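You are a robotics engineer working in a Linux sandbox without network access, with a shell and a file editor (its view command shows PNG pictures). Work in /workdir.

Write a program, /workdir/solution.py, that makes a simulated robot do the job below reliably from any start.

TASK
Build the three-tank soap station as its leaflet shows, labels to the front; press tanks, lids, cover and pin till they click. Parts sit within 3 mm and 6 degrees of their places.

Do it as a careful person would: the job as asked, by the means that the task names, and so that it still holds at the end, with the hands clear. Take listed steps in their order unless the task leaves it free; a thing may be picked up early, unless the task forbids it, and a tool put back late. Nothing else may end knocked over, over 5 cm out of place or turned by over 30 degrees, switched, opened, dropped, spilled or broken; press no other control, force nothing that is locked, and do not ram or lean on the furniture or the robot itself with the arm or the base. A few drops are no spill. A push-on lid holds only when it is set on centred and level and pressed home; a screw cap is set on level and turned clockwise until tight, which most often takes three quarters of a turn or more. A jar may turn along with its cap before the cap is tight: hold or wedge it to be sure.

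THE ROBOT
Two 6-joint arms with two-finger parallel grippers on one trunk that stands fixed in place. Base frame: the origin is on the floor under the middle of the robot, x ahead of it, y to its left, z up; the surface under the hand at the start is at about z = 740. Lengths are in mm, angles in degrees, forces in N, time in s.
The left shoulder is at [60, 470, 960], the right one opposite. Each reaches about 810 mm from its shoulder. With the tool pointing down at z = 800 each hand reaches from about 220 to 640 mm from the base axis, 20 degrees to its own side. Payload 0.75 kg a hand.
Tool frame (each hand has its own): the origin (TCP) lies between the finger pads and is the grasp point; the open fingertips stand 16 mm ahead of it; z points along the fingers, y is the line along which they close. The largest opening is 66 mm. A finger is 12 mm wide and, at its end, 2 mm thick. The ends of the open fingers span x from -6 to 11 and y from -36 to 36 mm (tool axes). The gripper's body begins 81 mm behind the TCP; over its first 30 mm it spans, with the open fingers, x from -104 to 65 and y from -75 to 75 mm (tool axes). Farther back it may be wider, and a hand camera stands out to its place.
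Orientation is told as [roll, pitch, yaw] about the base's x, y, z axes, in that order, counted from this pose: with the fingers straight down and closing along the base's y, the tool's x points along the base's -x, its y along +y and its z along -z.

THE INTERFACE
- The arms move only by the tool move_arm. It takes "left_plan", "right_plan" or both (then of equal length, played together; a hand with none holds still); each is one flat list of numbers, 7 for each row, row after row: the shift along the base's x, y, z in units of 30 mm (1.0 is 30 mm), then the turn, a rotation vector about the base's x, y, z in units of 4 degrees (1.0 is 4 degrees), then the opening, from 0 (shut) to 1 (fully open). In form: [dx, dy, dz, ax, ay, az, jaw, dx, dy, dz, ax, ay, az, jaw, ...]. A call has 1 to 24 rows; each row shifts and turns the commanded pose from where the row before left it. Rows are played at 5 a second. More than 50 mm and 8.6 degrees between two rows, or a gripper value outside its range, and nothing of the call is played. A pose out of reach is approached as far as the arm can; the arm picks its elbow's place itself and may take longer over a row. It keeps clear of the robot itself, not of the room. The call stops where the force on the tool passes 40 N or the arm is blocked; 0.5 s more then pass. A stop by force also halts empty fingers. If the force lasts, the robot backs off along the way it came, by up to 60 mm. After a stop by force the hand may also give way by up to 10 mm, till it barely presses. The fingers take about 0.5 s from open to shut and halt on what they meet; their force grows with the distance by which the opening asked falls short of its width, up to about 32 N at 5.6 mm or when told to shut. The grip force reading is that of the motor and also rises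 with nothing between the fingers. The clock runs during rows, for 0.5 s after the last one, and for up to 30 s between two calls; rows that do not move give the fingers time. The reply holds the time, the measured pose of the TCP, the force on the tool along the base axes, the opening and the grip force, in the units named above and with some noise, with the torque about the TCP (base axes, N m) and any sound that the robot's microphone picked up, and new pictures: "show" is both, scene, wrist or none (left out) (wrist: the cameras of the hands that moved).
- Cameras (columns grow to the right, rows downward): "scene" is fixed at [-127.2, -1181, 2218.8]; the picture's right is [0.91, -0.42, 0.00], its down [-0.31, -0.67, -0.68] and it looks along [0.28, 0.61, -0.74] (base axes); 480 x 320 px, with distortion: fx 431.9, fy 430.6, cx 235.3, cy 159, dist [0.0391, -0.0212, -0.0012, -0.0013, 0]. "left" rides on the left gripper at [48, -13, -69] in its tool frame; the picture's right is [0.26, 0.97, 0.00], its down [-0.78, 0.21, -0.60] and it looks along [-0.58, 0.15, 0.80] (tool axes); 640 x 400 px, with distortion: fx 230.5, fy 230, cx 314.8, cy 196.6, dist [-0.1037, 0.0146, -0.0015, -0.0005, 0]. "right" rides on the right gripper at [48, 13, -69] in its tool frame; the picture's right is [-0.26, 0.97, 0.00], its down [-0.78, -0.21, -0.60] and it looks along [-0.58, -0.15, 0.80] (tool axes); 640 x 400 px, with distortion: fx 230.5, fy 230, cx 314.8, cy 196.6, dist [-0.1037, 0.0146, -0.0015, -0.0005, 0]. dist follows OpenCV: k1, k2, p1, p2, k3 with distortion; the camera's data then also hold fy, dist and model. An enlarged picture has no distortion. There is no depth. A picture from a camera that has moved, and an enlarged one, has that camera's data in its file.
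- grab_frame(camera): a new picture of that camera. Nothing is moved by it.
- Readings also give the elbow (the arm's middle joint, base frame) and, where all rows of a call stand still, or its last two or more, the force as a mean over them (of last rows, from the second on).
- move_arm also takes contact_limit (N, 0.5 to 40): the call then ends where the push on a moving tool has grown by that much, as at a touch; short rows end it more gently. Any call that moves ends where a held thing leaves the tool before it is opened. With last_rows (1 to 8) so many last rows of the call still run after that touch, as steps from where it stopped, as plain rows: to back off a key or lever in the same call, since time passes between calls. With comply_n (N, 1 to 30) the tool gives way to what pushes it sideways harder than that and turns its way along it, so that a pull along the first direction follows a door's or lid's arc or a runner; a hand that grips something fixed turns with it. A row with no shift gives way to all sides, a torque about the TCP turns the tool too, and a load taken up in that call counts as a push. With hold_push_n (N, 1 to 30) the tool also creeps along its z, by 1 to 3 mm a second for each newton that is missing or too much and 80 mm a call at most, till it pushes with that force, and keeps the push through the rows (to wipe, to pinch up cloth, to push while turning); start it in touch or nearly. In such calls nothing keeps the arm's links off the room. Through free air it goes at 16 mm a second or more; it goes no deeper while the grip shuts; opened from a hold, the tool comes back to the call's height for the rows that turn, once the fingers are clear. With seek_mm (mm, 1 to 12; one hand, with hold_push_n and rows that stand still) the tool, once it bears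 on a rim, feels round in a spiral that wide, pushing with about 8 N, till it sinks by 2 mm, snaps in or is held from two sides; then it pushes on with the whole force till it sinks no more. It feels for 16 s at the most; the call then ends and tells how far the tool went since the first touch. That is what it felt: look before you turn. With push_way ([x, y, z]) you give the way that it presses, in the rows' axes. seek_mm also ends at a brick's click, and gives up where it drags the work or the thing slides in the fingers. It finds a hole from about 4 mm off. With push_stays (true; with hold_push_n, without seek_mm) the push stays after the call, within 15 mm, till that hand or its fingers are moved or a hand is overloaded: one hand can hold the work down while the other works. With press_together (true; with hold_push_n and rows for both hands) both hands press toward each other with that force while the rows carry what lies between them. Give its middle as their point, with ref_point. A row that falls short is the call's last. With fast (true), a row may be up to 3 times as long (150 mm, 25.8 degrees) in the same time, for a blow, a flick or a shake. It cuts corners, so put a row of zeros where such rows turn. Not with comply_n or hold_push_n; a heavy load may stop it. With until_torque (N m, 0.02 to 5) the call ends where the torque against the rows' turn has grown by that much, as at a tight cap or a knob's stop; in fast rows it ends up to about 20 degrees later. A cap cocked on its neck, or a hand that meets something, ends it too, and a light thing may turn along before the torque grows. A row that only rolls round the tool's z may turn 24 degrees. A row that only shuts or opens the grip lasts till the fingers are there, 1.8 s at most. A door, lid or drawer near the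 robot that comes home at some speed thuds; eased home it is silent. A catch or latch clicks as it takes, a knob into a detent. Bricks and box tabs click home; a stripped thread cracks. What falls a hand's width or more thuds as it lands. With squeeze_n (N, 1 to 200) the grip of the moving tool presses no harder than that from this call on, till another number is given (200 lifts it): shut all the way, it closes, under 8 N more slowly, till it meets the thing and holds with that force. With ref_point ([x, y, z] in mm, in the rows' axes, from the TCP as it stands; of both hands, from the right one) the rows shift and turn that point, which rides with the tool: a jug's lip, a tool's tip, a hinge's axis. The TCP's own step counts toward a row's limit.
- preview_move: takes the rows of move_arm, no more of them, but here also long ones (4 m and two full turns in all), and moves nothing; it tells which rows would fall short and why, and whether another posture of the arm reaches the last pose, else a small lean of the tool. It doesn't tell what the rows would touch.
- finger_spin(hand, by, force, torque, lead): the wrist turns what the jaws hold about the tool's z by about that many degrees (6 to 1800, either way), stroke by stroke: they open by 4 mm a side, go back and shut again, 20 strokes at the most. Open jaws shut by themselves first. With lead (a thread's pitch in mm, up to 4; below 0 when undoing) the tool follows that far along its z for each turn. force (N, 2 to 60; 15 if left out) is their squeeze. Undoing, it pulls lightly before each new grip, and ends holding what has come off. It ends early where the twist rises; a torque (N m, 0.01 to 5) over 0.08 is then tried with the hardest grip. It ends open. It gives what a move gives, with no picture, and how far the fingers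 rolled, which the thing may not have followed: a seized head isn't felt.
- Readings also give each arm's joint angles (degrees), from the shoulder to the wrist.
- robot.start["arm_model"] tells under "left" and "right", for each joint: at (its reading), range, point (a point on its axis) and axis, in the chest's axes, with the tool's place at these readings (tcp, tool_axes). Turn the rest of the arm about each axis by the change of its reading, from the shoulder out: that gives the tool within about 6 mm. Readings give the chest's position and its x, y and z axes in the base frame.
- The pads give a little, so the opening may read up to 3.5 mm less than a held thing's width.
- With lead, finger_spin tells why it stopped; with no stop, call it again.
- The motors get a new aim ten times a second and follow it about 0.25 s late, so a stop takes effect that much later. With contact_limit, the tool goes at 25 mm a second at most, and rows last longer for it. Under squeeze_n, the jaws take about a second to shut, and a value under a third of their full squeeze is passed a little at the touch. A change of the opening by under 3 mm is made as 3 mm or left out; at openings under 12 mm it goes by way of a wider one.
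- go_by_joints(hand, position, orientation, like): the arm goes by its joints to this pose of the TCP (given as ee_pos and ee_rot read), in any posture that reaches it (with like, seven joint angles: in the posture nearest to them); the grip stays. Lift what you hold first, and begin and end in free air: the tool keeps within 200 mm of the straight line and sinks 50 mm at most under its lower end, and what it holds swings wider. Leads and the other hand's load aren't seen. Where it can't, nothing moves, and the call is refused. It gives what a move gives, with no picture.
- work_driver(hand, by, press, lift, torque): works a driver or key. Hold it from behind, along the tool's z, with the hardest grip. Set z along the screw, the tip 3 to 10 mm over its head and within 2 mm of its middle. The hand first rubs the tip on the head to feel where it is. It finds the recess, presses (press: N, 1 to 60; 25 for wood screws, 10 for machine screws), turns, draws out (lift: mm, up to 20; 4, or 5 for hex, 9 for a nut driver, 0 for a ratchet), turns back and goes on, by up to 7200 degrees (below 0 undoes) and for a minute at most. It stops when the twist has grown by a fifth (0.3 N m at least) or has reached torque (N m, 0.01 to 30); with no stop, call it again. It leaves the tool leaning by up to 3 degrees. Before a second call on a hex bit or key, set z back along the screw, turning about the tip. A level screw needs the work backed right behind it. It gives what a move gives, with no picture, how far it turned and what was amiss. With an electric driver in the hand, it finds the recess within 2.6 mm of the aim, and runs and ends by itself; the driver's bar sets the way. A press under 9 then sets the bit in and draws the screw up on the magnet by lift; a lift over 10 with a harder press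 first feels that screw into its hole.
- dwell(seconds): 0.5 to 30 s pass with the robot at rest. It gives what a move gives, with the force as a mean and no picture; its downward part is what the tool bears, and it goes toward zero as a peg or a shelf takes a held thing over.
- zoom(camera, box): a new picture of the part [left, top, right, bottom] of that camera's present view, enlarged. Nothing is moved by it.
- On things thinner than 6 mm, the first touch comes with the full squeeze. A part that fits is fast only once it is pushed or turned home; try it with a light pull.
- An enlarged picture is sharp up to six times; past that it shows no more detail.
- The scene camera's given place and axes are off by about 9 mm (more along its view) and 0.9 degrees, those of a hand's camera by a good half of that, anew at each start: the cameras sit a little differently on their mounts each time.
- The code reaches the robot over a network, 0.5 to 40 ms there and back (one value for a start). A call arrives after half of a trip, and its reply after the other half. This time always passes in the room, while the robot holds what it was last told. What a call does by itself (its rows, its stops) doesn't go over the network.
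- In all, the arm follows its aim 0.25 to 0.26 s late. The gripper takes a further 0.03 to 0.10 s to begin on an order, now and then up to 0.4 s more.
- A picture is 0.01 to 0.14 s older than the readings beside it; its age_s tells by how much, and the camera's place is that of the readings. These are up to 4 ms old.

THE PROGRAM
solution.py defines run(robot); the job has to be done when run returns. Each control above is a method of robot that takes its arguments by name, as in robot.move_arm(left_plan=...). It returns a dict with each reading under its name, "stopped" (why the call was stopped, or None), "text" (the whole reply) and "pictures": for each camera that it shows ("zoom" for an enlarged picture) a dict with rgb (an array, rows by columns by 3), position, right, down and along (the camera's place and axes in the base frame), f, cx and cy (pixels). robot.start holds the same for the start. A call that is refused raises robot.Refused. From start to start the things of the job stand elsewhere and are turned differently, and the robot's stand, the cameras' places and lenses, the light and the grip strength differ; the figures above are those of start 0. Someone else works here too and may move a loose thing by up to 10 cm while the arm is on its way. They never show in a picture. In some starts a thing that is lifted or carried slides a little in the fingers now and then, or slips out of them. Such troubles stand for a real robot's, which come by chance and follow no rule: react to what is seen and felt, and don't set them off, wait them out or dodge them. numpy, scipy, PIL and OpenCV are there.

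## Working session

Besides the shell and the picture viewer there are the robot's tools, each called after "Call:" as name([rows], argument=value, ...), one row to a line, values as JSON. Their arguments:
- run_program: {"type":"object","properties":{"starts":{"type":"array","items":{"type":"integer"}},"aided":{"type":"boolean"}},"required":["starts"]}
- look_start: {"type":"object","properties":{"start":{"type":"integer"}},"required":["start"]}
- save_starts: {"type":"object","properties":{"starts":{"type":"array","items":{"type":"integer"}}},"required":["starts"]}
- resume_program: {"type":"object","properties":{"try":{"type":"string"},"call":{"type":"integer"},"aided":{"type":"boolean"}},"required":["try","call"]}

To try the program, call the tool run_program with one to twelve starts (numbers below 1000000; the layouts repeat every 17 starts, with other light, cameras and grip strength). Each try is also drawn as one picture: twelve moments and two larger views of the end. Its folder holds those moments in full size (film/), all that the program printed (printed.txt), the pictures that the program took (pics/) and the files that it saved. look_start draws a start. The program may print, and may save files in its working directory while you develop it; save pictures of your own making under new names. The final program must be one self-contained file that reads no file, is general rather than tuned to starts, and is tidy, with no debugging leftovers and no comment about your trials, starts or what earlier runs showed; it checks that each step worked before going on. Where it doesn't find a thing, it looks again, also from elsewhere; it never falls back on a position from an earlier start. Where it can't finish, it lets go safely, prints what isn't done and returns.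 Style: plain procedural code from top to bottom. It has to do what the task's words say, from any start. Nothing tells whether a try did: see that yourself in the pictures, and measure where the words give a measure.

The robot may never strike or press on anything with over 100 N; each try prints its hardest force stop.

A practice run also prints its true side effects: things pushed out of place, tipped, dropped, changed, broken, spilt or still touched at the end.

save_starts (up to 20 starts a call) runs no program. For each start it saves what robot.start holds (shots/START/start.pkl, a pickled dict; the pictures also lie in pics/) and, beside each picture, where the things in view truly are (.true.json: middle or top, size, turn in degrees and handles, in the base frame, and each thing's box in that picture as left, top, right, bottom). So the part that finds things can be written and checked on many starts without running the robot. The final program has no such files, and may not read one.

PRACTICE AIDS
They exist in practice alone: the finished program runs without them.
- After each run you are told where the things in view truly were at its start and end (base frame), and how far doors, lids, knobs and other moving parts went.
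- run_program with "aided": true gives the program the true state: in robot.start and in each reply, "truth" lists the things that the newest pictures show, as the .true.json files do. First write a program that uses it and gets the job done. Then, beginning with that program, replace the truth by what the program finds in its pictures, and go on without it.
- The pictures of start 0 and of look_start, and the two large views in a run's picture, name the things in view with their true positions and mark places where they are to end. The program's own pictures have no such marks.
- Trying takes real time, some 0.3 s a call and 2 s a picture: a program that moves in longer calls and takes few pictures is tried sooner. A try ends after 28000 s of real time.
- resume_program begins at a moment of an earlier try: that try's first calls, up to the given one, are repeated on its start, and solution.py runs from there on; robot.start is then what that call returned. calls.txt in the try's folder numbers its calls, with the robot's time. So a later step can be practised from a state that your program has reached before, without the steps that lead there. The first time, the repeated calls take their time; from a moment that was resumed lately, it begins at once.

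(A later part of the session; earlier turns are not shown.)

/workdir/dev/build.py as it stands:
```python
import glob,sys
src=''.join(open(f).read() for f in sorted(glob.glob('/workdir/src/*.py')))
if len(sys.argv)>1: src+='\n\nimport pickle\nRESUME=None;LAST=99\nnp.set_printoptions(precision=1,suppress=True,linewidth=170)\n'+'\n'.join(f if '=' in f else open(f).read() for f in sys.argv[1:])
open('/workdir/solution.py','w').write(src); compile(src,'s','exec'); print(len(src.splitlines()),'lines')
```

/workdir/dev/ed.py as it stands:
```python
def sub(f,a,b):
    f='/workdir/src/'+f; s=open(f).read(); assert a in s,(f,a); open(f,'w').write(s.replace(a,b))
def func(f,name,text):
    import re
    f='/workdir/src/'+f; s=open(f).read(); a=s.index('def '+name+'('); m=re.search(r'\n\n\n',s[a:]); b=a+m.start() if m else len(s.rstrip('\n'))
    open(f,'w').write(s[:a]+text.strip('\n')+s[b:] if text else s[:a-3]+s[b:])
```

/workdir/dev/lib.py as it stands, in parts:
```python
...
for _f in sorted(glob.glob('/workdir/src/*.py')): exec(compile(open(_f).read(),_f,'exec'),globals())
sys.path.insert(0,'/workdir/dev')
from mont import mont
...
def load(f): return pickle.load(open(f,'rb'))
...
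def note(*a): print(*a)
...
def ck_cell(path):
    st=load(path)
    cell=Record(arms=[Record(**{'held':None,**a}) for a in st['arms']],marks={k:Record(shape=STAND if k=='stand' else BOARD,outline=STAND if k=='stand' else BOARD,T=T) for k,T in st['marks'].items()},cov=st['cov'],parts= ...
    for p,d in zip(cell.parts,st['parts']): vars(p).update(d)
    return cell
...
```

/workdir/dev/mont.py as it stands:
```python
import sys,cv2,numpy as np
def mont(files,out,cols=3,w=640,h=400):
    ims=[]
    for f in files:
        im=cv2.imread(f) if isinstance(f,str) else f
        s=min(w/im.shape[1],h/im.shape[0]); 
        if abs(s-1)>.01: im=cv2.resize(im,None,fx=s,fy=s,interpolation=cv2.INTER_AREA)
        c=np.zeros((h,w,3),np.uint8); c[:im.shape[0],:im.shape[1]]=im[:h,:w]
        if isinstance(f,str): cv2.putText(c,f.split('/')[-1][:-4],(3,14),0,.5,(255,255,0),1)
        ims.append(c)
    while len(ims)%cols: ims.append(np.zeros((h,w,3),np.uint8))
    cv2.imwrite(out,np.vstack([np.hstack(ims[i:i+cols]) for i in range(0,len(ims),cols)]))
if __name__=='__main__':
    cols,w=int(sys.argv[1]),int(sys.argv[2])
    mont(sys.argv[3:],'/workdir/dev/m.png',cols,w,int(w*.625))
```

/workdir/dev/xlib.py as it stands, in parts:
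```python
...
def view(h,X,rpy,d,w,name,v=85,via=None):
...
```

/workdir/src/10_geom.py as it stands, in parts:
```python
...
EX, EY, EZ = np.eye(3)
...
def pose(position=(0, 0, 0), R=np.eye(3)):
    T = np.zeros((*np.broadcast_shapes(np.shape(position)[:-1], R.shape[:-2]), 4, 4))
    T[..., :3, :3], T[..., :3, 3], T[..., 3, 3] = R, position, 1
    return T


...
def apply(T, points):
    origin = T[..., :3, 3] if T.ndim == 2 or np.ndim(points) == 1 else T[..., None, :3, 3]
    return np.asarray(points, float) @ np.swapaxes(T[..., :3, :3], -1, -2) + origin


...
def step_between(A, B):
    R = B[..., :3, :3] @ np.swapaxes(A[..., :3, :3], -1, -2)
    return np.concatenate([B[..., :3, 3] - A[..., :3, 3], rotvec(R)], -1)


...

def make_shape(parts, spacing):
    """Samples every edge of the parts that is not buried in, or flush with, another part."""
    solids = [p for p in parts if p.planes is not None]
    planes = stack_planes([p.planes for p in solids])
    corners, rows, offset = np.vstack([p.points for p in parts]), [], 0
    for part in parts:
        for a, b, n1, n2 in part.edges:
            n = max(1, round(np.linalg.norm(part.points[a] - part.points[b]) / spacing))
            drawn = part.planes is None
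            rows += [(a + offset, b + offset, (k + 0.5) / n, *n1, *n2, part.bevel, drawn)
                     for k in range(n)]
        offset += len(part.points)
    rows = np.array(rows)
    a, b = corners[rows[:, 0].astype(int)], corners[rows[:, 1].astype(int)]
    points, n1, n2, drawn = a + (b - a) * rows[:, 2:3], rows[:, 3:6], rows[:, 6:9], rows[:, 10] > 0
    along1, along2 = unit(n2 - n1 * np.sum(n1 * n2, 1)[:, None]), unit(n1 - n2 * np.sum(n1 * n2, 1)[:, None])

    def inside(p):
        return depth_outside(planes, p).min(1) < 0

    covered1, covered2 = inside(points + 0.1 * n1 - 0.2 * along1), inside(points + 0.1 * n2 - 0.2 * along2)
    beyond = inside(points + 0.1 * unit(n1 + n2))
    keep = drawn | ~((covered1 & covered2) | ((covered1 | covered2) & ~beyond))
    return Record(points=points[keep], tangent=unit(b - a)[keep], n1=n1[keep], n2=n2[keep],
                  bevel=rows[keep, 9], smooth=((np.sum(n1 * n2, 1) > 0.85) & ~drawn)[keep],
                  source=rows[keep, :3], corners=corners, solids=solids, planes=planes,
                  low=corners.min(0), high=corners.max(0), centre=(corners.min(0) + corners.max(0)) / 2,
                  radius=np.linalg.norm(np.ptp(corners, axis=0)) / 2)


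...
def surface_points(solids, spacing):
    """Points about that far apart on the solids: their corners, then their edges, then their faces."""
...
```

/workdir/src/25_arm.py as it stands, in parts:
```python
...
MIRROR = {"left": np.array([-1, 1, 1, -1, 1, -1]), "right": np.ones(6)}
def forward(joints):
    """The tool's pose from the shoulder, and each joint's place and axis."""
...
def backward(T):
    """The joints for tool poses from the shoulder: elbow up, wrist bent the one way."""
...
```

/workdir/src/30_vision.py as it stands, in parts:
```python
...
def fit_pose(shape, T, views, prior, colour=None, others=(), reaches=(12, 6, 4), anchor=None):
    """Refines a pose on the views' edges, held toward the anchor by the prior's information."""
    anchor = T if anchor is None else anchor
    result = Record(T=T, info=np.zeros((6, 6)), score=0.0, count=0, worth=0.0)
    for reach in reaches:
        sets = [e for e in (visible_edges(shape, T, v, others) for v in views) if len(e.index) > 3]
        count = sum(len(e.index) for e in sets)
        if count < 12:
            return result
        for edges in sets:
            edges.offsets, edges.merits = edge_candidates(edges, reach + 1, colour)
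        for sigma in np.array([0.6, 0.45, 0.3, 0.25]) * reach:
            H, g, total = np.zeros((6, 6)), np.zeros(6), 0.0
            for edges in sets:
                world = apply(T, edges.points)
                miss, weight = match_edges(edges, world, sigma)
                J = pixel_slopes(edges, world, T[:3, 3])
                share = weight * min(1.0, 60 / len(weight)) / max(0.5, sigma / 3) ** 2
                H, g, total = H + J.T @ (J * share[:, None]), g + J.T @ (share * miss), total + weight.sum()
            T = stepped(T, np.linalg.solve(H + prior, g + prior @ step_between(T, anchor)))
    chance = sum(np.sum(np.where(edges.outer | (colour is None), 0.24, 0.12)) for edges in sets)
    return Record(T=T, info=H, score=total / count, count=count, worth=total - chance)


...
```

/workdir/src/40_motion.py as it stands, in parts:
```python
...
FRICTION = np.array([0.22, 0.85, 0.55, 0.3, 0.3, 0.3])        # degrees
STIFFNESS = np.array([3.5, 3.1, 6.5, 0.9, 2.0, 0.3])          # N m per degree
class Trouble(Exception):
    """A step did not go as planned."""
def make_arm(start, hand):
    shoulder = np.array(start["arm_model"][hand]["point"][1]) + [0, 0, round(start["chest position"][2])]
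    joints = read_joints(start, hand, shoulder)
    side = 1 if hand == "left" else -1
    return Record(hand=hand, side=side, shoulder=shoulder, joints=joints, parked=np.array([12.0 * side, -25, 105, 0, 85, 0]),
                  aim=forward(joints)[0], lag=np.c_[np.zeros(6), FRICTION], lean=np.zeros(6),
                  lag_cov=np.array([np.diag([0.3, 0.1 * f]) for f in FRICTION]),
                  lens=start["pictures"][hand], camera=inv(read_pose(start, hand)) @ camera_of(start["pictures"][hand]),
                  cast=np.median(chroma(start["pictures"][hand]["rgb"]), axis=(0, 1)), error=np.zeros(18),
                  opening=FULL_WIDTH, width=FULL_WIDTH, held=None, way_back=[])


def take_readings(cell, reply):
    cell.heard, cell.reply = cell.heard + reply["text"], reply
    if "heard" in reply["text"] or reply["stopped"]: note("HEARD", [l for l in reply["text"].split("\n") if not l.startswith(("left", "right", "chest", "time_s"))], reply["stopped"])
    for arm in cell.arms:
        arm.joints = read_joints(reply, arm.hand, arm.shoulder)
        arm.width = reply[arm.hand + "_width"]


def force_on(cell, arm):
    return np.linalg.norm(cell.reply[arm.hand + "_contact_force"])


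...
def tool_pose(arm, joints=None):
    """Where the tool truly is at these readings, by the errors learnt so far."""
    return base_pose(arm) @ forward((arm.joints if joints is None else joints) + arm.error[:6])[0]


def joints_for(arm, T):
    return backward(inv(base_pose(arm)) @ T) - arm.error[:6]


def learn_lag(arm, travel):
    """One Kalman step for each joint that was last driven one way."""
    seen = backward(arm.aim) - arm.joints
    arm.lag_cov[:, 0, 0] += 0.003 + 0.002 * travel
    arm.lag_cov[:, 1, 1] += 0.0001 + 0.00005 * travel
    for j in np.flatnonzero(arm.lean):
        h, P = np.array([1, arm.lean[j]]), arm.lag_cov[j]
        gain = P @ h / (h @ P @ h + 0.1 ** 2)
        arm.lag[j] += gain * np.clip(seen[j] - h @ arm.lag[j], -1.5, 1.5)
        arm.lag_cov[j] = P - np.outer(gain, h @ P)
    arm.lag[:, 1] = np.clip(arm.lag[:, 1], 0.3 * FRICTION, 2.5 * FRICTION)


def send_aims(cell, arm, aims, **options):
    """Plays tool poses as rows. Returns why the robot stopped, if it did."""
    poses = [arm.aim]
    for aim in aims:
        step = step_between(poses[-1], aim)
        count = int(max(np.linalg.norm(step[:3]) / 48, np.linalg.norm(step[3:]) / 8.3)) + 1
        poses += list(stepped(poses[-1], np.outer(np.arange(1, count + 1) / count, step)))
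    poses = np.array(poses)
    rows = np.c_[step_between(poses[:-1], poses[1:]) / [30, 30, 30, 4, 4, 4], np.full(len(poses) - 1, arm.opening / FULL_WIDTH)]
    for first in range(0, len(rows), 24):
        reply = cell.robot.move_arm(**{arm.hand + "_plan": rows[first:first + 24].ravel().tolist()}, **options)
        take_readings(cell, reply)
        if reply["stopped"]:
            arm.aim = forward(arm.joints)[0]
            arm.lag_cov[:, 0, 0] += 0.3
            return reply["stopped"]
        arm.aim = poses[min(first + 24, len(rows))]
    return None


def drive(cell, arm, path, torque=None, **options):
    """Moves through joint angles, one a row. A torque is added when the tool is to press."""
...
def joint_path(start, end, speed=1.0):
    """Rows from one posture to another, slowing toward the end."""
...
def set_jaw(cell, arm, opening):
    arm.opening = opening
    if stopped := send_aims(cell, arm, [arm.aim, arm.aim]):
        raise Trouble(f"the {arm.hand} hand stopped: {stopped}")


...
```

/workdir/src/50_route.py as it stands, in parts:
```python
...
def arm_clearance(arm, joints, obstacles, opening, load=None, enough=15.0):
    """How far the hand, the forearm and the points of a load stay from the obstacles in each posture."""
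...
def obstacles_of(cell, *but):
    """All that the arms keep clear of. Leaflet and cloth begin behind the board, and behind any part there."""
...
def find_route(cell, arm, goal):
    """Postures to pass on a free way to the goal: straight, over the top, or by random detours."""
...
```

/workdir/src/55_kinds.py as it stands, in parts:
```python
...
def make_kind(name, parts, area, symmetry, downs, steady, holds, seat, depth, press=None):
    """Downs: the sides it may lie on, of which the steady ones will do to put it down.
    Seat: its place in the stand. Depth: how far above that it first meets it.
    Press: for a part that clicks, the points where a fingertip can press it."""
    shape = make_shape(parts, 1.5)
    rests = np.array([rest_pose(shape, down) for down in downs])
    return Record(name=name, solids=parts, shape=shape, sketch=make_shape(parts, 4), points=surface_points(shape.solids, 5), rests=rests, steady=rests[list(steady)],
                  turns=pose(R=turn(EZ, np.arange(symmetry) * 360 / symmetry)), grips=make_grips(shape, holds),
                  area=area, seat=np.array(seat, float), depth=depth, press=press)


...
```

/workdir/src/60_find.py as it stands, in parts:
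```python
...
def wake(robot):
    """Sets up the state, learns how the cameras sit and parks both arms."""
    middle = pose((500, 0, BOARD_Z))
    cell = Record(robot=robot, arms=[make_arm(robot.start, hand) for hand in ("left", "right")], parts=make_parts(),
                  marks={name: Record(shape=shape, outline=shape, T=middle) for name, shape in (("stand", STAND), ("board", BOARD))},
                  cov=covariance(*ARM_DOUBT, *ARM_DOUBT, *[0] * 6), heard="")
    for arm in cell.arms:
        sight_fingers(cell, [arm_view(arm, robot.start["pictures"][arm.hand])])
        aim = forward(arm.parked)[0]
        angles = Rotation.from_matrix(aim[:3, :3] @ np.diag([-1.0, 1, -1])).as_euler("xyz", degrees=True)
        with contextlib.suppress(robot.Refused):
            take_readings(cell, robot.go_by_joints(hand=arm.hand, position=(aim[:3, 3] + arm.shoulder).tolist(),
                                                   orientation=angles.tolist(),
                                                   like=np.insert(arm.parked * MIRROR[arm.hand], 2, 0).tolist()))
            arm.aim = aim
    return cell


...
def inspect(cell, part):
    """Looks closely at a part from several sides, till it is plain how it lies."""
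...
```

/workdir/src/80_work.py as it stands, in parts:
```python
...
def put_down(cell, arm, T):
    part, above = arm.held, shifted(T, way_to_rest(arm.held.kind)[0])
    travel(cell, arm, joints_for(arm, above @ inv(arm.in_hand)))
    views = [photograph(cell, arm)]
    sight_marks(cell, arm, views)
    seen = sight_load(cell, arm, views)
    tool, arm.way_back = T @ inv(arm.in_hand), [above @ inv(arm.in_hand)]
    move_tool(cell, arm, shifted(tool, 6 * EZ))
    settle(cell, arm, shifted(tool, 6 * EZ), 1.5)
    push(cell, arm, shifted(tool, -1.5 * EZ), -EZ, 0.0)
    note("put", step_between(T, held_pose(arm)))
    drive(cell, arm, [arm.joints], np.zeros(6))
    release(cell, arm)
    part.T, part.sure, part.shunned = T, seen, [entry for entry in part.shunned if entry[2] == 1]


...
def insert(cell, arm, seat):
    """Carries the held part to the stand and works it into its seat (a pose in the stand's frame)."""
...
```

```bash
cd /workdir && cat > dev/t_stop.py <<'EOF'
def run(robot):
    cell=wake(robot); arm=cell.arms[1]
    def show(tag,r): print(tag, r['time_s'], r['right_ee_pos'], r['right_ee_rot'], r['right_contact_force'], r['stopped'], [l for l in r['text'].split('\n') if not l.startswith(('left','right','chest','time_s'))])
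    def sync(q):
        aim=forward(q)[0]
        angles = Rotation.from_matrix(aim[:3, :3] @ np.diag([-1.0, 1, -1])).as_euler("xyz", degrees=True)
        r=robot.go_by_joints(hand=arm.hand, position=(aim[:3, 3] + arm.shoulder).tolist(), orientation=angles.tolist(), like=np.insert(q * MIRROR[arm.hand], 2, 0).tolist())
        take_readings(cell,r); arm.aim=aim; print('aim',aim[:3,3]+arm.shoulder,angles); return r
    R=np.diag([-1.,1,-1])
    set_jaw(cell,arm,0)
    for P in ([520,-640,830],):
        goal=joints_for(arm,pose([330,-620,860],R))
        drive(cell,arm,joint_path(arm.joints,goal)); show('over',cell.reply)
        r=robot.preview_move(right_plan=[0,0,-1,0,0,0,0]); print(r)
        print('aim',arm.aim[:3,3]+arm.shoulder)
        try: show('sync free',sync(backward(arm.aim)))
        except robot.Refused as e: print('refused',e)
        for k in range(2):
            r=robot.move_arm(right_plan=[0,0,-.4,0,0,0,0]*20); take_readings(cell,r); show('down',r)
            r=robot.dwell(seconds=1); take_readings(cell,r); show('dwell',r)
            try: show('sync',sync(arm.joints))
            except robot.Refused as e: print('refused',e)
            r=robot.move_arm(right_plan=[0,0,.4,0,0,0,0]*5); take_readings(cell,r); show('up60',r)
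        r=robot.move_arm(right_plan=[0,0,-.4,0,0,0,0]*20); take_readings(cell,r); show('down',r)
        r=robot.move_arm(right_plan=[0,0,.4,0,0,0,0]*5); take_readings(cell,r); show('up60 nosync',r)
EOF
python3 dev/build.py dev/dbg.py dev/t_stop.py; python3 - <<'EOF'
import json
for c in ['scene']:
    for t in json.load(open(f'/workdir/shots/0/pics/000_{c}.true.json'))['things']: print(t['name'],t['centre'],t.get('size'))
EOF
```

```text
2287 lines
drip pan [532.0, 196.0, 758.0] [185.0, 97.0, 16.0]
pump unit [295.0, 305.0, 778.0] [30.0, 30.0, 52.0]
green push plate [383.0, 103.0, 771.0] [44.0, 20.0, 36.0]
pump unit [343.0, 286.0, 776.0] [30.0, 30.0, 52.0]
orange push plate [383.0, 310.0, 772.0] [44.0, 20.0, 36.0]
pump unit [329.0, 155.0, 776.0] [30.0, 30.0, 52.0]
blue push plate [418.0, 220.0, 768.0] [44.0, 20.0, 36.0]
soap tank [530.0, -469.0, 774.0] [52.0, 46.0, 98.0]
soap lid [425.0, -330.0, 758.0] [52.0, 46.0, 17.0]
lotion tank [540.0, -240.0, 799.0] [52.0, 46.0, 98.0]
lotion lid [408.0, -415.0, 758.0] [52.0, 46.0, 17.0]
gel tank [540.0, -330.0, 799.0] [52.0, 46.0, 98.0]
gel lid [340.0, -178.0, 758.0] [52.0, 46.0, 17.0]
top cover [315.0, -330.0, 772.0] [216.0, 50.0, 36.0]
lock pin [399.0, -226.0, 756.0] [26.0, 14.0, 36.0]
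tank stand [445.0, -50.0, 850.0] [216.0, 80.0, 200.0]
```

```bash
cd /workdir && sed -i 's/\[330,-620,860\]/[330,-560,830]/; s/\[0,0,-.4,0,0,0,0\]\*20/[0,0,-.25,0,0,0,0]*24/g' dev/t_stop.py && python3 dev/build.py dev/dbg.py dev/t_stop.py
```

```text
2287 lines
```

Call:
run_program(starts=[0], aided=true)

```text
start 0: the program ran to its end; ended at 26 s after 16 calls; force stops 3, the hardest at 70 N; side effects: none; picture: runs/022_start0/film.png
truly, at the start (base frame, mm): drip pan middle [532.0, 196.0, 758.0], turned -83.0 degrees; pump unit middle [295.0, 305.0, 778.0], turned -90.0 degrees; green push plate middle [383.0, 103.0, 771.0], turned 71.0 degrees; pump unit middle [343.0, 286.0, 776.0], turned -89.0 degrees; orange push plate middle [383.0, 310.0, 772.0], turned -90.0 degrees; pump unit middle [329.0, 155.0, 776.0], turned -94.0 degrees; blue push plate middle [418.0, 220.0, 768.0], turned 157.0 degrees; soap tank middle [530.0, -469.0, 774.0], turned 152.0 degrees; soap lid middle [425.0, -330.0, 758.0], turned -90.0 degrees; lotion tank middle [540.0, -240.0, 799.0], turned -90.0 degrees; lotion lid middle [408.0, -415.0, 758.0], turned 35.0 degrees; gel tank middle [540.0, -330.0, 799.0], turned -90.0 degrees; gel lid middle [340.0, -178.0, 758.0], turned 74.0 degrees; top cover middle [315.0, -330.0, 772.0], turned -90.0 degrees; lock pin middle [399.0, -226.0, 756.0], turned 41.0 degrees; tank stand middle [445.0, -50.0, 850.0], turned -90.0 degrees
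truly, at the end (base frame, mm): drip pan middle [532.0, 196.0, 758.0], turned -83.0 degrees; pump unit middle [295.0, 305.0, 778.0], turned -90.0 degrees; green push plate middle [383.0, 103.0, 771.0], turned 71.0 degrees; pump unit middle [343.0, 286.0, 776.0], turned -89.0 degrees; orange push plate middle [383.0, 310.0, 772.0], turned -90.0 degrees; pump unit middle [329.0, 155.0, 776.0], turned -94.0 degrees; blue push plate middle [418.0, 220.0, 768.0], turned 157.0 degrees; soap tank middle [530.0, -469.0, 774.0], turned 152.0 degrees; soap lid middle [425.0, -330.0, 758.0], turned -90.0 degrees; lotion tank middle [540.0, -240.0, 799.0], turned -90.0 degrees; lotion lid middle [408.0, -415.0, 758.0], turned 35.0 degrees; gel tank middle [540.0, -330.0, 799.0], turned -90.0 degrees; gel lid middle [340.0, -178.0, 758.0], turned 74.0 degrees; top cover middle [315.0, -330.0, 772.0], turned -90.0 degrees; lock pin middle [399.0, -226.0, 756.0], turned 41.0 degrees; microfibre cloth middle [709.0, -533.0, 760.0], its own corners [[682.0, -433.0, 743.0], [689.0, -573.0, 742.0], [677.0, -626.0, 767.0], [800.0, -421.0, 742.0]], 31% lying open
z': 796.0, 'own_corners': [[682.0, -433.0, 743.0], [689.0, -573.0, 742.0], [677.0, -626.0, 767.0], [800.0, -421.0, 742.0]], 'lies_open': 0.31}], 'pictures': {}}
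aim [ 324.9 -559.4  823.9]
aim [ 324.9 -559.4  823.9] [0.4 1.  0.1]
sync free 9.1 [325.2, -558.9, 824.2] [0.4, 0.9, 0.0] [1.0, -0.1, 1.8] None []
down 11.8 [325.0, -559.7, 756.0] [0.1, 0.7, 0.1] [-0.3, -0.3, 0.1] stopped in row 12 (right hand): the force on the tool passed its limit at 40 N (the readings are from after the stop); the commanded pose is now the measured one ['stops so far: 1, the hardest at 40 N', 'stopped in row 12 (right hand): the force on the tool passed its limit at 40 N (the readings are from after the stop); the commanded pose is now the measured one']
dwell 13.3 [325.0, -559.6, 756.0] [0.1, 0.7, 0.1] [-1.1, -0.3, -0.2] None ['stops so far: 1, the hardest at 40 N']
aim [ 325.1 -559.6  756. ] [0.1 0.7 0.1]
sync 14.1 [324.9, -559.5, 755.9] [0.1, 0.8, 0.1] [0.4, -0.2, 3.9] None ['stops so far: 1, the hardest at 40 N']
up60 15.6 [316.5, -556.9, 807.0] [0.8, 2.7, 0.0] [-1.2, 0.2, -2.7] None ['stops so far: 1, the hardest at 40 N']
down 18.3 [325.0, -560.0, 755.8] [-0.4, -0.6, 0.3] [-1.7, 2.0, 2.0] stopped in row 11 (right hand): the force on the tool passed its limit at 67 N (the readings are from after the stop); the commanded pose is now the measured one ['stops so far: 2, the hardest at 67 N', 'stopped in row 11 (right hand): the force on the tool passed its limit at 67 N (the readings are from after the stop); the commanded pose is now the measured one']
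dwell 19.9 [324.9, -559.9, 757.2] [-0.1, 0.3, 0.2] [-3.5, 1.0, 0.8] None ['stops so far: 2, the hardest at 67 N']
aim [ 324.9 -559.9  757.2] [-0.1  0.3  0.2]
sync 20.6 [324.7, -559.8, 756.8] [0.0, 0.4, 0.2] [-0.3, -0.8, 0.7] None ['stops so far: 2, the hardest at 67 N']
up60 22.1 [316.0, -557.2, 806.2] [0.5, 2.3, 0.2] [-1.3, 0.4, -5.4] None ['stops so far: 2, the hardest at 67 N']
down 24.8 [325.3, -560.0, 755.8] [-0.2, -0.1, 0.2] [-0.8, 0.9, 4.5] stopped in row 12 (right hand): the force on the tool passed its limit at 70 N (the readings are from after the stop); the commanded pose is now the measured one ['stops so far: 3, the hardest at 70 N', 'stopped in row 12 (right hand): the force on the tool passed its limit at 70 N (the readings are from after the stop); the commanded pose is now the measured one']
up60 nosync 26.3 [321.4, -559.2, 808.9] [0.2, 1.4, 0.2] [-0.6, -0.5, -3.4] None ['stops so far: 3, the hardest at 70 N']
```

```bash
cd /workdir && head -c 1800 runs/022_start0/printed.txt; echo; grep -h " stand " runs/01[5-9]_start0/log.txt runs/021_start{1,3,16}/log.txt | awk '$1>60{print $1,$3,$4,$5}' | tr '\n' ';' | cut -c1-6000
```

```text
over 8.4 [325.4, -558.9, 825.0] [0.3, 0.8, 0.0] [1.3, 0.6, 1.9] None []
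{'stopped': None, 'text': 'every row is in reach', 'every row is in reach': '', 'truth': [{'name': 'drip pan', 'centre': [532.0, 196.0, 758.0], 'size': [185.0, 97.0, 16.0], 'yaw': -83.0, 'tilt': 0, 'foot_top_z': [750.0, 766.0]}, {'name': 'pump unit', 'centre': [295.0, 305.0, 778.0], 'size': [30.0, 30.0, 52.0], 'yaw': -90.0, 'tilt': 0, 'foot_top_z': [752.0, 804.0]}, {'name': 'green push plate', 'centre': [383.0, 103.0, 771.0], 'size': [44.0, 20.0, 36.0], 'yaw': 71.0, 'tilt': 7, 'foot_top_z': [750.0, 791.0]}, {'name': 'pump unit', 'centre': [343.0, 286.0, 776.0], 'size': [30.0, 30.0, 52.0], 'yaw': -89.0, 'tilt': 0, 'foot_top_z': [750.0, 802.0]}, {'name': 'orange push plate', 'centre': [383.0, 310.0, 772.0], 'size': [44.0, 20.0, 36.0], 'yaw': -90.0, 'tilt': 1, 'foot_top_z': [754.0, 790.0]}, {'name': 'pump unit', 'centre': [329.0, 155.0, 776.0], 'size': [30.0, 30.0, 52.0], 'yaw': -94.0, 'tilt': 0, 'foot_top_z': [750.0, 802.0]}, {'name': 'blue push plate', 'centre': [418.0, 220.0, 768.0], 'size': [44.0, 20.0, 36.0], 'yaw': 157.0, 'tilt': 0, 'foot_top_z': [750.0, 786.0]}, {'name': 'soap tank', 'centre': [530.0, -469.0, 774.0], 'size': [52.0, 46.0, 98.0], 'yaw': 152.0, 'tilt': 80, 'foot_top_z': [740.0, 807.0]}, {'name': 'soap lid', 'centre': [425.0, -330.0, 758.0], 'size': [52.0, 46.0, 17.0], 'yaw': -90.0, 'tilt': 0, 'foot_top_z': [750.0, 767.0]}, {'name': 'lotion tank', 'centre': [540.0, -240.0, 799.0], 'size': [52.0, 46.0, 98.0], 'yaw': -90.0, 'tilt': 0, 'foot_top_z': [750.0, 848.0]}, {'name': 'lotion lid', 'centre': [408.0, -415.0, 758.0], 'size': [52.0, 46.0, 17.0], 'yaw': 35.0, 'tilt': 0, 'foot_top_z': [750.0, 767.0]}, {'name': 'gel tank', 'centre': [540.0, -330.0, 799.0], 'size': [52.0, 46.0, 98.0], 
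68 left 0.46 547;71 left 0.43 450;85 left 0.33 760;91 left 0.0 0;102 left 0.44 1668;105 left 0.43 477;119 left 0.43 700;128 left 0.0 0;143 left 0.5 2101;146 left 0.44 724;160 left 0.41 1052;169 left 0.31 123;183 left 0.57 897;186 left 0.48 766;200 left 0.47 836;207 left 0.36 94;221 left 0.37 181;229 left 0.34 202;244 left 0.39 1106;247 left 0.44 1032;261 left 0.41 1172;269 left 0.0 0;269 left 0.0 0;284 left 0.37 897;287 left 0.4 866;327 left 0.43 1049;336 left 0.42 113;350 left 0.42 54;362 right 0.47 54;373 right 0.47 712;376 right 0.47 511;390 right 0.45 826;402 right 0.0 0;415 right 0.6 154;425 right 0.4 428;442 right 0.61 178;445 right 0.65 140;462 right 0.59 225;471 right 0.47 207;482 right 0.51 725;485 right 0.51 480;505 right 0.6 715;513 right 0.4 629;526 right 0.41 598;529 right 0.44 358;549 right 0.48 329;557 right 0.39 425;569 right 0.54 187;572 right 0.58 151;591 right 0.59 194;599 right 0.0 0;610 right 0.53 452;613 right 0.54 203;593 right 0.47 144;615 right 0.0 0;627 right 0.45 1167;630 right 0.54 398;644 right 0.51 563;659 right 0.38 379;667 right 0.29 15;680 right 0.5 785;683 right 0.53 497;697 right 0.59 161;709 right 0.44 357;716 right 0.44 30;729 right 0.48 122;732 right 0.0 0;716 right 0.44 350;735 right 0.61 226;716 right 0.0 0;728 right 0.37 904;731 right 0.0 0;746 right 0.0 0;762 right 0.4 1438;769 right 0.28 58;784 right 0.3 428;787 right 0.24 351;804 right 0.41 1511;807 right 0.43 1039;810 right 0.41 1218;71 left 0.0 0;87 left 0.58 102;103 left 0.0 0;120 left 0.0 0;133 left 0.0 0;146 left 0.76 19;158 left 0.64 53;174 left 0.54 72;192 left 0.49 121;208 left 0.59 54;227 left 0.42 88;242 left 0.59 55;258 left 0.44 77;61 left 0.56 1315;64 left 0.54 462;67 left 0.45 1064;70 left 0.0 0;73 left 0.53 242;77 left 0.53 345;86 left 0.38 78;104 left 0.0 0;108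 stand 0.56 0.56;108 right 0.55 1502;114 left 0.0 0;114 the stand is;119 left 0.0 0;135 left 0.0 0;147 left 0.55 550;150 left 0.49 342;165 left 0.51 2062;173 left 0.36 26;185 left 0.41 52;200 right 0.0 0;215 right 0.6 1588;218 right 0.61 1095;232 right 0.54 1619;243 left 0.33 118;258 left 0.57 1314;261 left 0.58 811;273 left 0.57 1520;282 left 0.0 0;297 left 0.61 1028;300 left 0.6 809;314 left 0.5 906;322 left 0.4 113;334 left 0.62 1961;337 left 0.53 1550;351 left 0.52 1808;354 left 0.46 2337;357 left 0.56 1619;366 left 0.5 166;378 left 0.42 1060;381 left 0.53 720;430 stand 0.49 0.49;430 right 0.5 1604;435 left 0.54 893;438 left 0.57 669;482 left 0.42 135;487 left 0.46 143;491 left 0.45 111;496 left 0.43 129;500 left 0.39 114;504 left 0.47 99;509 left 0.42 116;513 left 0.39 119;517 left 0.46 92;521 left 0.49 96;525 left 0.44 120;529 left 0.42 102;533 left 0.46 101;537 left 0.47 108;541 left 0.4 119;545 left 0.47 100;549 left 0.44 103;553 left 0.43 102;557 left 0.41 100;561 left 0.43 133;569 left 0.43 102;573 left 0.44 104;577 left 0.44 104;581 left 0.4 118;585 left 0.43 100;589 left 0.47 100;593 left 0.36 97;68 left 0.0 0;86 left 0.51 74;101 left 0.0 0;120 left 0.0 0;134 left 0.55 419;147 right 0.41 762;169 right 0.43 776;189 right 0.43 761;204 right 0.43 754;217 right 0.43 760;232 right 0.44 708;245 right 0.44 762;258 right 0.44 749;
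```

```bash
cd /workdir && cp -r src src_bak_021 && cat > /tmp/e1.py <<'EOF'
import sys; sys.path.insert(0,'/workdir/dev')
from ed import *
# ---- C: slop
sub('10_geom.py','def make_shape(parts, spacing):\n    """Samples every edge of the parts that is not buried in, or flush with, another part."""',
 'def make_shape(parts, spacing, slop=0.0):\n    """Samples every edge of the parts that is not buried in, or flush with, another part.\n    The slop is how far (mm) the edges in a picture may be from those of the shape."""')
sub('10_geom.py','source=rows[keep, :3], corners=corners, solids=solids, planes=planes,','source=rows[keep, :3], corners=corners, solids=solids, planes=planes, slop=slop,')
sub('30_vision.py','share = weight * min(1.0, 60 / len(weight)) / max(0.5, sigma / 3) ** 2',
 'noise = max(0.5, sigma / 3) ** 2 + (shape.slop * edges.view.K[0, 0] / edges.depth) ** 2\n                share = weight * min(1.0, 60 / len(weight)) / noise')
sub('55_kinds.py','shape = make_shape(parts, 1.5)','shape = make_shape(parts, 1.5, 0.8)')
sub('55_kinds.py','sketch=make_shape(parts, 4), points=surface_points(shape.solids, 5), rests=rests, steady=rests[list(steady)],',
 'sketch=make_shape(parts, 4, 0.8),\n                  points=surface_points(shape.solids, 5), rests=rests, steady=rests[list(steady)],')
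# ---- motion
sub('40_motion.py','''aim=forward(joints)[0], lag=np.c_[np.zeros(6), FRICTION], lean=np.zeros(6),
                  lag_cov=np.array([np.diag([0.3, 0.1 * f]) for f in FRICTION]),''',
'''aim=forward(joints)[0], lag=np.outer(FRICTION, (0, 1, 0)), lean=np.zeros(6),
                  lag_cov=np.array([np.diag([0.3, 0.1 * f, 1.0]) for f in FRICTION]),''')
func('40_motion.py','learn_lag','''
def lag_terms(arm, joints):
    """What each joint's lag is made of: a constant, friction against its last move, and the lever of the weight."""
    T, places, axes = forward(joints)
    return np.c_[np.ones(6), arm.lean, np.cross(axes, apply(T, -100 * EZ) - places)[:, 2] / 400]


def learn_lag(arm, travel):
    """One Kalman step for each joint that was last driven one way."""
    seen, terms = backward(arm.aim) - arm.joints, lag_terms(arm, arm.joints)
    note("   lag", arm.hand, *np.round(np.r_[travel, arm.joints, seen, arm.lean], 2))
    arm.lag_cov += np.diag([0.003 + 0.001 * travel, 0.0001 + 0.00005 * travel, 0.0001 * travel])
    for j in np.flatnonzero(arm.lean):
        h, P = terms[j], arm.lag_cov[j]
        gain = P @ h / (h @ P @ h + 0.1 ** 2)
        arm.lag[j] += gain * np.clip(seen[j] - h @ arm.lag[j], -1.5, 1.5)
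        arm.lag_cov[j] = P - np.outer(gain, h @ P)
    arm.lag[:, 1] = np.clip(arm.lag[:, 1], 0.3 * FRICTION, 2.5 * FRICTION)


def aim_by_joints(cell, arm, joints):
    """Sends the arm to a posture by its joints, which also tells for sure what its aim is."""
    aim = forward(joints)[0]
    angles = Rotation.from_matrix(aim[:3, :3] @ np.diag([-1.0, 1, -1])).as_euler("xyz", degrees=True)
    with contextlib.suppress(cell.robot.Refused):
        take_readings(cell, cell.robot.go_by_joints(
            hand=arm.hand, position=(aim[:3, 3] + arm.shoulder).tolist(), orientation=angles.tolist(),
            like=np.insert(joints * MIRROR[arm.hand], 2, 0).tolist()))
        arm.aim = aim
''')
sub('40_motion.py','''            arm.aim = forward(arm.joints)[0]
            arm.lag_cov[:, 0, 0] += 0.3
            return reply["stopped"]''','''            arm.aim, arm.lean = forward(arm.joints)[0], np.zeros(6)
            aim_by_joints(cell, arm, arm.joints + np.sum(arm.lag * lag_terms(arm, arm.joints), 1))
            return reply["stopped"]''')
sub('40_motion.py','def send_aims(cell, arm, aims, **options):','def send_aims(cell, arm, aims):')
sub('40_motion.py','.ravel().tolist()}, **options)','.ravel().tolist()})')
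func('40_motion.py','drive','''
def drive(cell, arm, path, torque=None):
    """Moves through joint angles, one a row: through free air, or else with a torque on top to press with."""
    start, reached, aims = arm.joints, arm.joints, []
    for joints in path:
        arm.lean = np.sign(joints - reached) * (np.abs(joints - reached) > 0.04)
        reached = np.where(arm.lean, joints, reached)
        aims.append(joints + np.sum(arm.lag * lag_terms(arm, joints), 1) + (0 if torque is None else torque / STIFFNESS))
    if stopped := send_aims(cell, arm, forward(np.array(aims))[0]):
        raise Trouble(f"the {arm.hand} arm stopped: {stopped}")
    if torque is None:
        note("   drive", len(path), step_between(forward(path[-1])[0], forward(arm.joints)[0])[:3], cell.reply[arm.hand + "_contact_force"], (10 * (path[-1] - start)).round().astype(int), (100 * (arm.joints - path[-1])).round().astype(int), (100 * arm.lag[:, 1]).round().astype(int))
        if force_on(cell, arm) > 24:
            relax(cell, arm)
            raise Trouble(f"the {arm.hand} hand has met something")
        learn_lag(arm, np.abs(arm.joints - start).max())


def relax(cell, arm):
    """Takes the push off the tool, leaving it where it is."""
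    drive(cell, arm, [arm.joints], np.zeros(6))
''')
sub('60_find.py','''        aim = forward(arm.parked)[0]
        angles = Rotation.from_matrix(aim[:3, :3] @ np.diag([-1.0, 1, -1])).as_euler("xyz", degrees=True)
        with contextlib.suppress(robot.Refused):
            take_readings(cell, robot.go_by_joints(hand=arm.hand, position=(aim[:3, 3] + arm.shoulder).tolist(),
                                                   orientation=angles.tolist(),
                                                   like=np.insert(arm.parked * MIRROR[arm.hand], 2, 0).tolist()))
            arm.aim = aim
''','''        aim_by_joints(cell, arm, arm.parked)
''')
sub('80_work.py','drive(cell, arm, [arm.joints], np.zeros(6))','relax(cell, arm)')
EOF
python3 /tmp/e1.py; cat > /tmp/why.py <<'EOF'
exec(open('/workdir/dev/lib.py').read())
import glob
print(sorted(glob.glob('/workdir/runs/021_start4/ck_*'))[-12:])
EOF
python3 /tmp/why.py; grep -n "no free way" runs/021_start4/log.txt | head -3; grep -v "   drive\| board \| stand " runs/021_start4/log.txt | awk '$1>=500' | cut -c1-200 | head -60
```

```text
['/workdir/runs/021_start4/ck_0113.pkl', '/workdir/runs/021_start4/ck_0151.pkl', '/workdir/runs/021_start4/ck_0189.pkl', '/workdir/runs/021_start4/ck_0247.pkl', '/workdir/runs/021_start4/ck_0293.pkl', '/workdir/runs/021_start4/ck_0385.pkl', '/workdir/runs/021_start4/ck_0398.pkl', '/workdir/runs/021_start4/ck_0457.pkl', '/workdir/runs/021_start4/ck_0464.pkl', '/workdir/runs/021_start4/ck_0488.pkl', '/workdir/runs/021_start4/ck_0501.pkl', '/workdir/runs/021_start4/ck_0503.pkl']
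561:501 TROUBLE no free way for the right arm
563:501 TROUBLE no free way for the right arm
565:501 TROUBLE no free way for the right arm
500 soap pump [683.7 150.4 756. ] 1504 0.18 -15 236 73
500 soap pump [702.5 -41.8 756. ] 720 0.19 -12 277 83
500 soap pump [661.  273.3 756. ] 1120 0.13 -33 317 6
500 soap pump [433.7 -64.3 756. ] 1552 0.23 -1 115 73
500 soap pump [431.5 -23.6 756. ] 464 0.19 -5 104 11
500 soap pump [ 670.8 -271.   756. ] 1200 0.31 8 106 85
500 soap pump [276.3 236.9 756. ] 864 0.19 -5 123 64
501 TROUBLE no free way for the right arm
501 CHECKPOINT soap pump
501 TROUBLE no free way for the right arm
501 CHECKPOINT soap pump
501 TROUBLE no free way for the right arm
501 CHECKPOINT soap pump
501 TROUBLE no free way for the right arm
503 CHECKPOINT end
```

```bash
cd /workdir && cat > /tmp/why.py <<'EOF'
exec(open('/workdir/dev/lib.py').read())
cell=ck_cell('/workdir/runs/021_start4/ck_0501.pkl')
for p in cell.parts: print(p.name, None if p.T is None else p.T[:3,3], p.fitted)
for arm in cell.arms:
    print(arm.hand, arm.joints, tool_pose(arm)[:3,3], arm.width)
    for sh,T in obstacles_of(cell):
        c=arm_clearance(arm,arm.joints[None],[(sh,T)],round(arm.width),None,25.)
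        if c[0]<25: print('  ',c,T[:3,3],sh.low,sh.high)
arm=cell.arms[1]
p=[p for p in cell.parts if p.name=='soap pump'][0]
def travel(cell,arm,goal,opening=None):
    print('goal',arm.hand,goal,tool_pose(arm,goal)[:3,3])
    try: print(find_route(cell,arm,goal))
    except Trouble as e: print(e)
    for sh,T in obstacles_of(cell):
        c=arm_clearance(arm,goal[None],[(sh,T)],round(arm.width),None,25.)
        if c[0]<25: print('  ',c,T[:3,3],sh.low,sh.high)
    raise SystemExit
inspect(cell,p)
EOF
python3 /tmp/why.py; tail -5 runs/021_start4/calls.txt; awk '$1>=496' runs/021_start4/log.txt | head -30 | cut -c1-200
```

```text
drip pan [ 556.86 -149.96  760.  ] True
lotion pump [ 564.44 -154.83  796.  ] True
soap pump [ 652.67 -290.11  751.02] False
gel pump [ 532.  -205.3  796. ] True
orange push plate [523.49 226.6  760.81] False
green push plate [457.95  21.78 760.68] False
blue push plate [422.15 279.84 748.95] False
lotion tank [ 616.86 -291.2   772.45] False
soap tank [ 588.57 -521.95  747.54] False
gel tank [ 590.14 -431.64  746.41] False
lotion lid [ 466.84 -501.51  748.14] False
soap lid [ 473.94 -431.39  748.49] False
gel lid [ 302.14 -149.55  745.93] False
top cover [ 369.36 -456.5   753.62] False
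lock pin [ 362.83 -198.08  758.96] False
left [ 12.44 -25.45 105.08  -1.34  84.88  -0.42] [ 334.55  529.94 1123.19] 66.0
right [ 77.55 -49.11 158.23 -14.96  70.83  40.34] [ 130.   -386.93  910.34] 66.0
   [-52.79] [0. 0. 0.] [ -400. -1200.   600.] [1500. 1200. 1800.]
goal right [  9.63  38.73  81.76  36.32  35.32 -73.86] [ 630.87 -307.76  841.48]
no free way for the right arm
   [22.78] [ 560.23 -152.12  750.  ] [ -40. -108.    0.] [ 40. 108. 200.]
   [23.47] [ 590.14 -431.64  746.41] [-23. -26.   0.] [23. 26. 98.]
499 953.5 s move_arm
500 953.5 s grab_frame
501 960.1 s move_arm
502 964.1 s move_arm
503 964.9 s move_arm
496 stand left 0.16 194 [ 3.1  1.6 -1.6  0.1  0.   0.2] [0.9 0.6 1.1 0.1 0.1 0.1]
496 board left 0.54 370 [ 0.8  1.6 -0.9  0.1 -0.1  0.1] [1.  0.6 1.2 0.1 0.1 0.1]
497    drive 15 [-200.2  142.7 -206.7] [1.8 4.8 0.7] [-896  240 -532  149  142 -404] [ 8957 -2399  5318 -1491 -1417  4034] [ 55 190 138  75  58  75]
499    drive 25 [-0.6 -1.1  3.2] [-4.5  3.9 -4.2] [-472   90 -360  571  137  765] [-88 -18 -20 158  21 -44] [48 67 18 60 12 40]
500 stand left 0.14 1168 [-1.2 -0.9  0.4 -0.1  0.  -0.1] [1.  0.7 0.8 0.1 0.1 0.1]
500 board left 0.54 719 [-1.9  1.   0.3  0.   0.2  0.1] [1.  0.7 0.8 0.1 0.1 0.1]
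500 soap pump [683.7 150.4 756. ] 1504 0.18 -15 236 73
500 soap pump [702.5 -41.8 756. ] 720 0.19 -12 277 83
500 soap pump [661.  273.3 756. ] 1120 0.13 -33 317 6
500 soap pump [433.7 -64.3 756. ] 1552 0.23 -1 115 73
500 soap pump [431.5 -23.6 756. ] 464 0.19 -5 104 11
500 soap pump [ 670.8 -271.   756. ] 1200 0.31 8 106 85
500 soap pump [276.3 236.9 756. ] 864 0.19 -5 123 64
501    drive 19 [-0.5 -2.7  1.8] [4.  0.1 3.1] [ 470 -420  317  -87  -73 -697] [  44  -45    8 -134  -12  -42] [37 67 18 40 12 41]
501 TROUBLE no free way for the right arm
501 CHECKPOINT soap pump
501 TROUBLE no free way for the right arm
501 CHECKPOINT soap pump
501 TROUBLE no free way for the right arm
501 CHECKPOINT soap pump
501 TROUBLE no free way for the right arm
502    drive 3 [-0.9 -0.9  0. ] [-0.1  0.4  1. ] [-4  5 -1 13  1  4] [-43 -31  27  38 -13  42] [30 63 17 21 10 31]
503    drive 15 [-200.1  142.5 -206.7] [1.2 3.3 0.4] [-895  242 -533  149  142 -403] [ 8953 -2419  5326 -1492 -1419  4030] [ 55 193 138  75  70  75]
503 CHECKPOINT end
```

```bash
cd /workdir && awk '$1>=473 && $1<=497' runs/021_start4/log.txt | cut -c1-220; sed -n 470,503p runs/021_start4/calls.txt | cut -c1-200; ls runs/021_start4 runs/021_start4/film
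```

```text
473 stand right 0.0 0 [0. 0. 0. 0. 0. 0.] [0.6 0.7 0.6 0.1 0.1 0.1]
473 board right 0.68 438 [-0.1 -0.2  0.3  0.  -0.  -0. ] [0.5 0.7 0.6 0.1 0.1 0.1]
473 soap pump [445.1 -50.8 756. ] 1152 0.31 6 84 72
473 soap pump [705.  379.7 756. ] 768 0.09 -17 117 81
473 soap pump [411.1 -84.9 756. ] 464 0.21 -1 55 21
473 soap pump [435.5 275.  756. ] 784 0.38 7 48 82
473 soap pump [270.   28.7 756. ] 448 0.11 -41 313 71
473 soap pump [272.5 241.1 756. ] 528 0.15 -12 137 77
475    drive 24 [-127.   446.8 -266.4] [1.6 4.1 0.8] [-822 -395  -54   59  424  632] [ 8332  3977   986  -458 -4876 -6210] [ 36 212 138  75  75  75]
476    drive 17 [ 3.2  2.  -1.4] [ 0.7 -1.   2.7] [-384  346  246 -164 -679  662] [  32   63  -83  170   77 -210] [ 21 100  32  45  12  38]
480    drive 24 [-242.7  207.6 -138.9] [ 1.9 -3.  -3.1] [-833 -397 -101   46  488  621] [12700 -1186  3764 -2600   -16  7288] [ 55 212 138  75  75  75]
481    drive 24 [-0.6  1.8 -3.4] [-4.6  4.8  1.8] [ -255   288  -424   462   599 -1307] [  71   -2   15 -146  -59  126] [24 94 34 49 19 43]
482 inspect soap pump 2 0.11 -25 -67 72
485    drive 45 [-331.1  333.5 -234.8] [-0.1 -0.5 -3.8] [-1270   119  -374   259     1  -728] [13181  2588  2515 -2915 -2615  4652] [ 55 208 138  75  75  70]
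487    drive 27 [ 4.  -1.9 -1. ] [-6.7 -1.3  1.8] [ 528   78  -26 -802   78   -8] [  11   26    2 -131  -78   82] [24 94 36 49 19 43]
488 inspect soap pump 3 0.06 -59 -83 103
488 TROUBLE the soap pump is not where it seemed to be
488 CHECKPOINT soap pump
491    drive 53 [-200.1  144.2 -206. ] [1.2 4.3 0.5] [-1318  -257  -249   290   260  -465] [ 8970 -2382  5300 -1492 -1433  4058] [ 55 182 138  71  34  67]
492    drive 15 [0.1 1.1 1.8] [ 4.1 -1.   1.8] [-233 -713  528  308 -466  181] [ 122  -74   82 -311  -73  421] [24 93 36 49 19 43]
493 stand left 0.0 0 [0. 0. 0. 0. 0. 0.] [0.9 0.6 1.  0.1 0.1 0.1]
493 board left 0.5 295 [-2.5 -0.2 -1.7  0.   0.1  0.1] [1.  0.6 1.  0.1 0.1 0.1]
494    drive 15 [-200.2  142.9 -206.6] [0.5 4.5 0.7] [-896  239 -531  149  142 -405] [ 8958 -2391  5314 -1490 -1418  4044] [ 29 187 138  68  34  75]
495    drive 9 [-0.6 -5.5 -3.2] [-5.3 -1.3 -1.3] [ 349  340 -286 -277  412  395] [-87  68 -19   5  20 -46] [27 80 22 59 17 39]
496 stand left 0.16 194 [ 3.1  1.6 -1.6  0.1  0.   0.2] [0.9 0.6 1.1 0.1 0.1 0.1]
496 board left 0.54 370 [ 0.8  1.6 -0.9  0.1 -0.1  0.1] [1.  0.6 1.2 0.1 0.1 0.1]
497    drive 15 [-200.2  142.7 -206.7] [1.8 4.8 0.7] [-896  240 -532  149  142 -404] [ 8957 -2399  5318 -1491 -1417  4034] [ 55 190 138  75  58  75]
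470 898.7 s grab_frame
471 901.3 s move_arm
472 902.7 s move_arm
473 902.7 s grab_frame
474 905.1 s move_arm
475 905.9 s move_arm
476 909.9 s move_arm
477 911.0 s move_arm
478 911.0 s zoom
479 911.8 s move_arm
480 915.5 s move_arm
481 921.0 s move_arm
482 921.0 s zoom
483 923.5 s move_arm
484 924.2 s move_arm
485 925.6 s move_arm
486 931.0 s move_arm
487 932.1 s move_arm
488 932.1 s zoom
489 934.3 s move_arm
490 938.2 s move_arm
491 939.0 s move_arm
492 942.8 s move_arm
493 942.8 s grab_frame
494 943.7 s move_arm
495 946.1 s move_arm
496 946.1 s grab_frame
497 947.2 s move_arm
498 952.5 s move_arm
499 953.5 s move_arm
500 953.5 s grab_frame
501 960.1 s move_arm
502 964.1 s move_arm
503 964.9 s move_arm
runs/021_start4:
calls.txt
ck_0039.pkl
ck_0049.pkl
ck_0113.pkl
ck_0151.pkl
ck_0189.pkl
ck_0247.pkl
ck_0293.pkl
ck_0385.pkl
ck_0398.pkl
ck_0457.pkl
ck_0464.pkl
ck_0488.pkl
ck_0501.pkl
ck_0503.pkl
film
film.png
log.txt
pics
printed.txt
solution.py

runs/021_start4/film:
00_0s.png
01_33s.png
02_76s.png
03_135s.png
04_170s.png
05_243s.png
06_304s.png
07_422s.png
08_533s.png
09_658s.png
10_910s.png
11_965s.png
```

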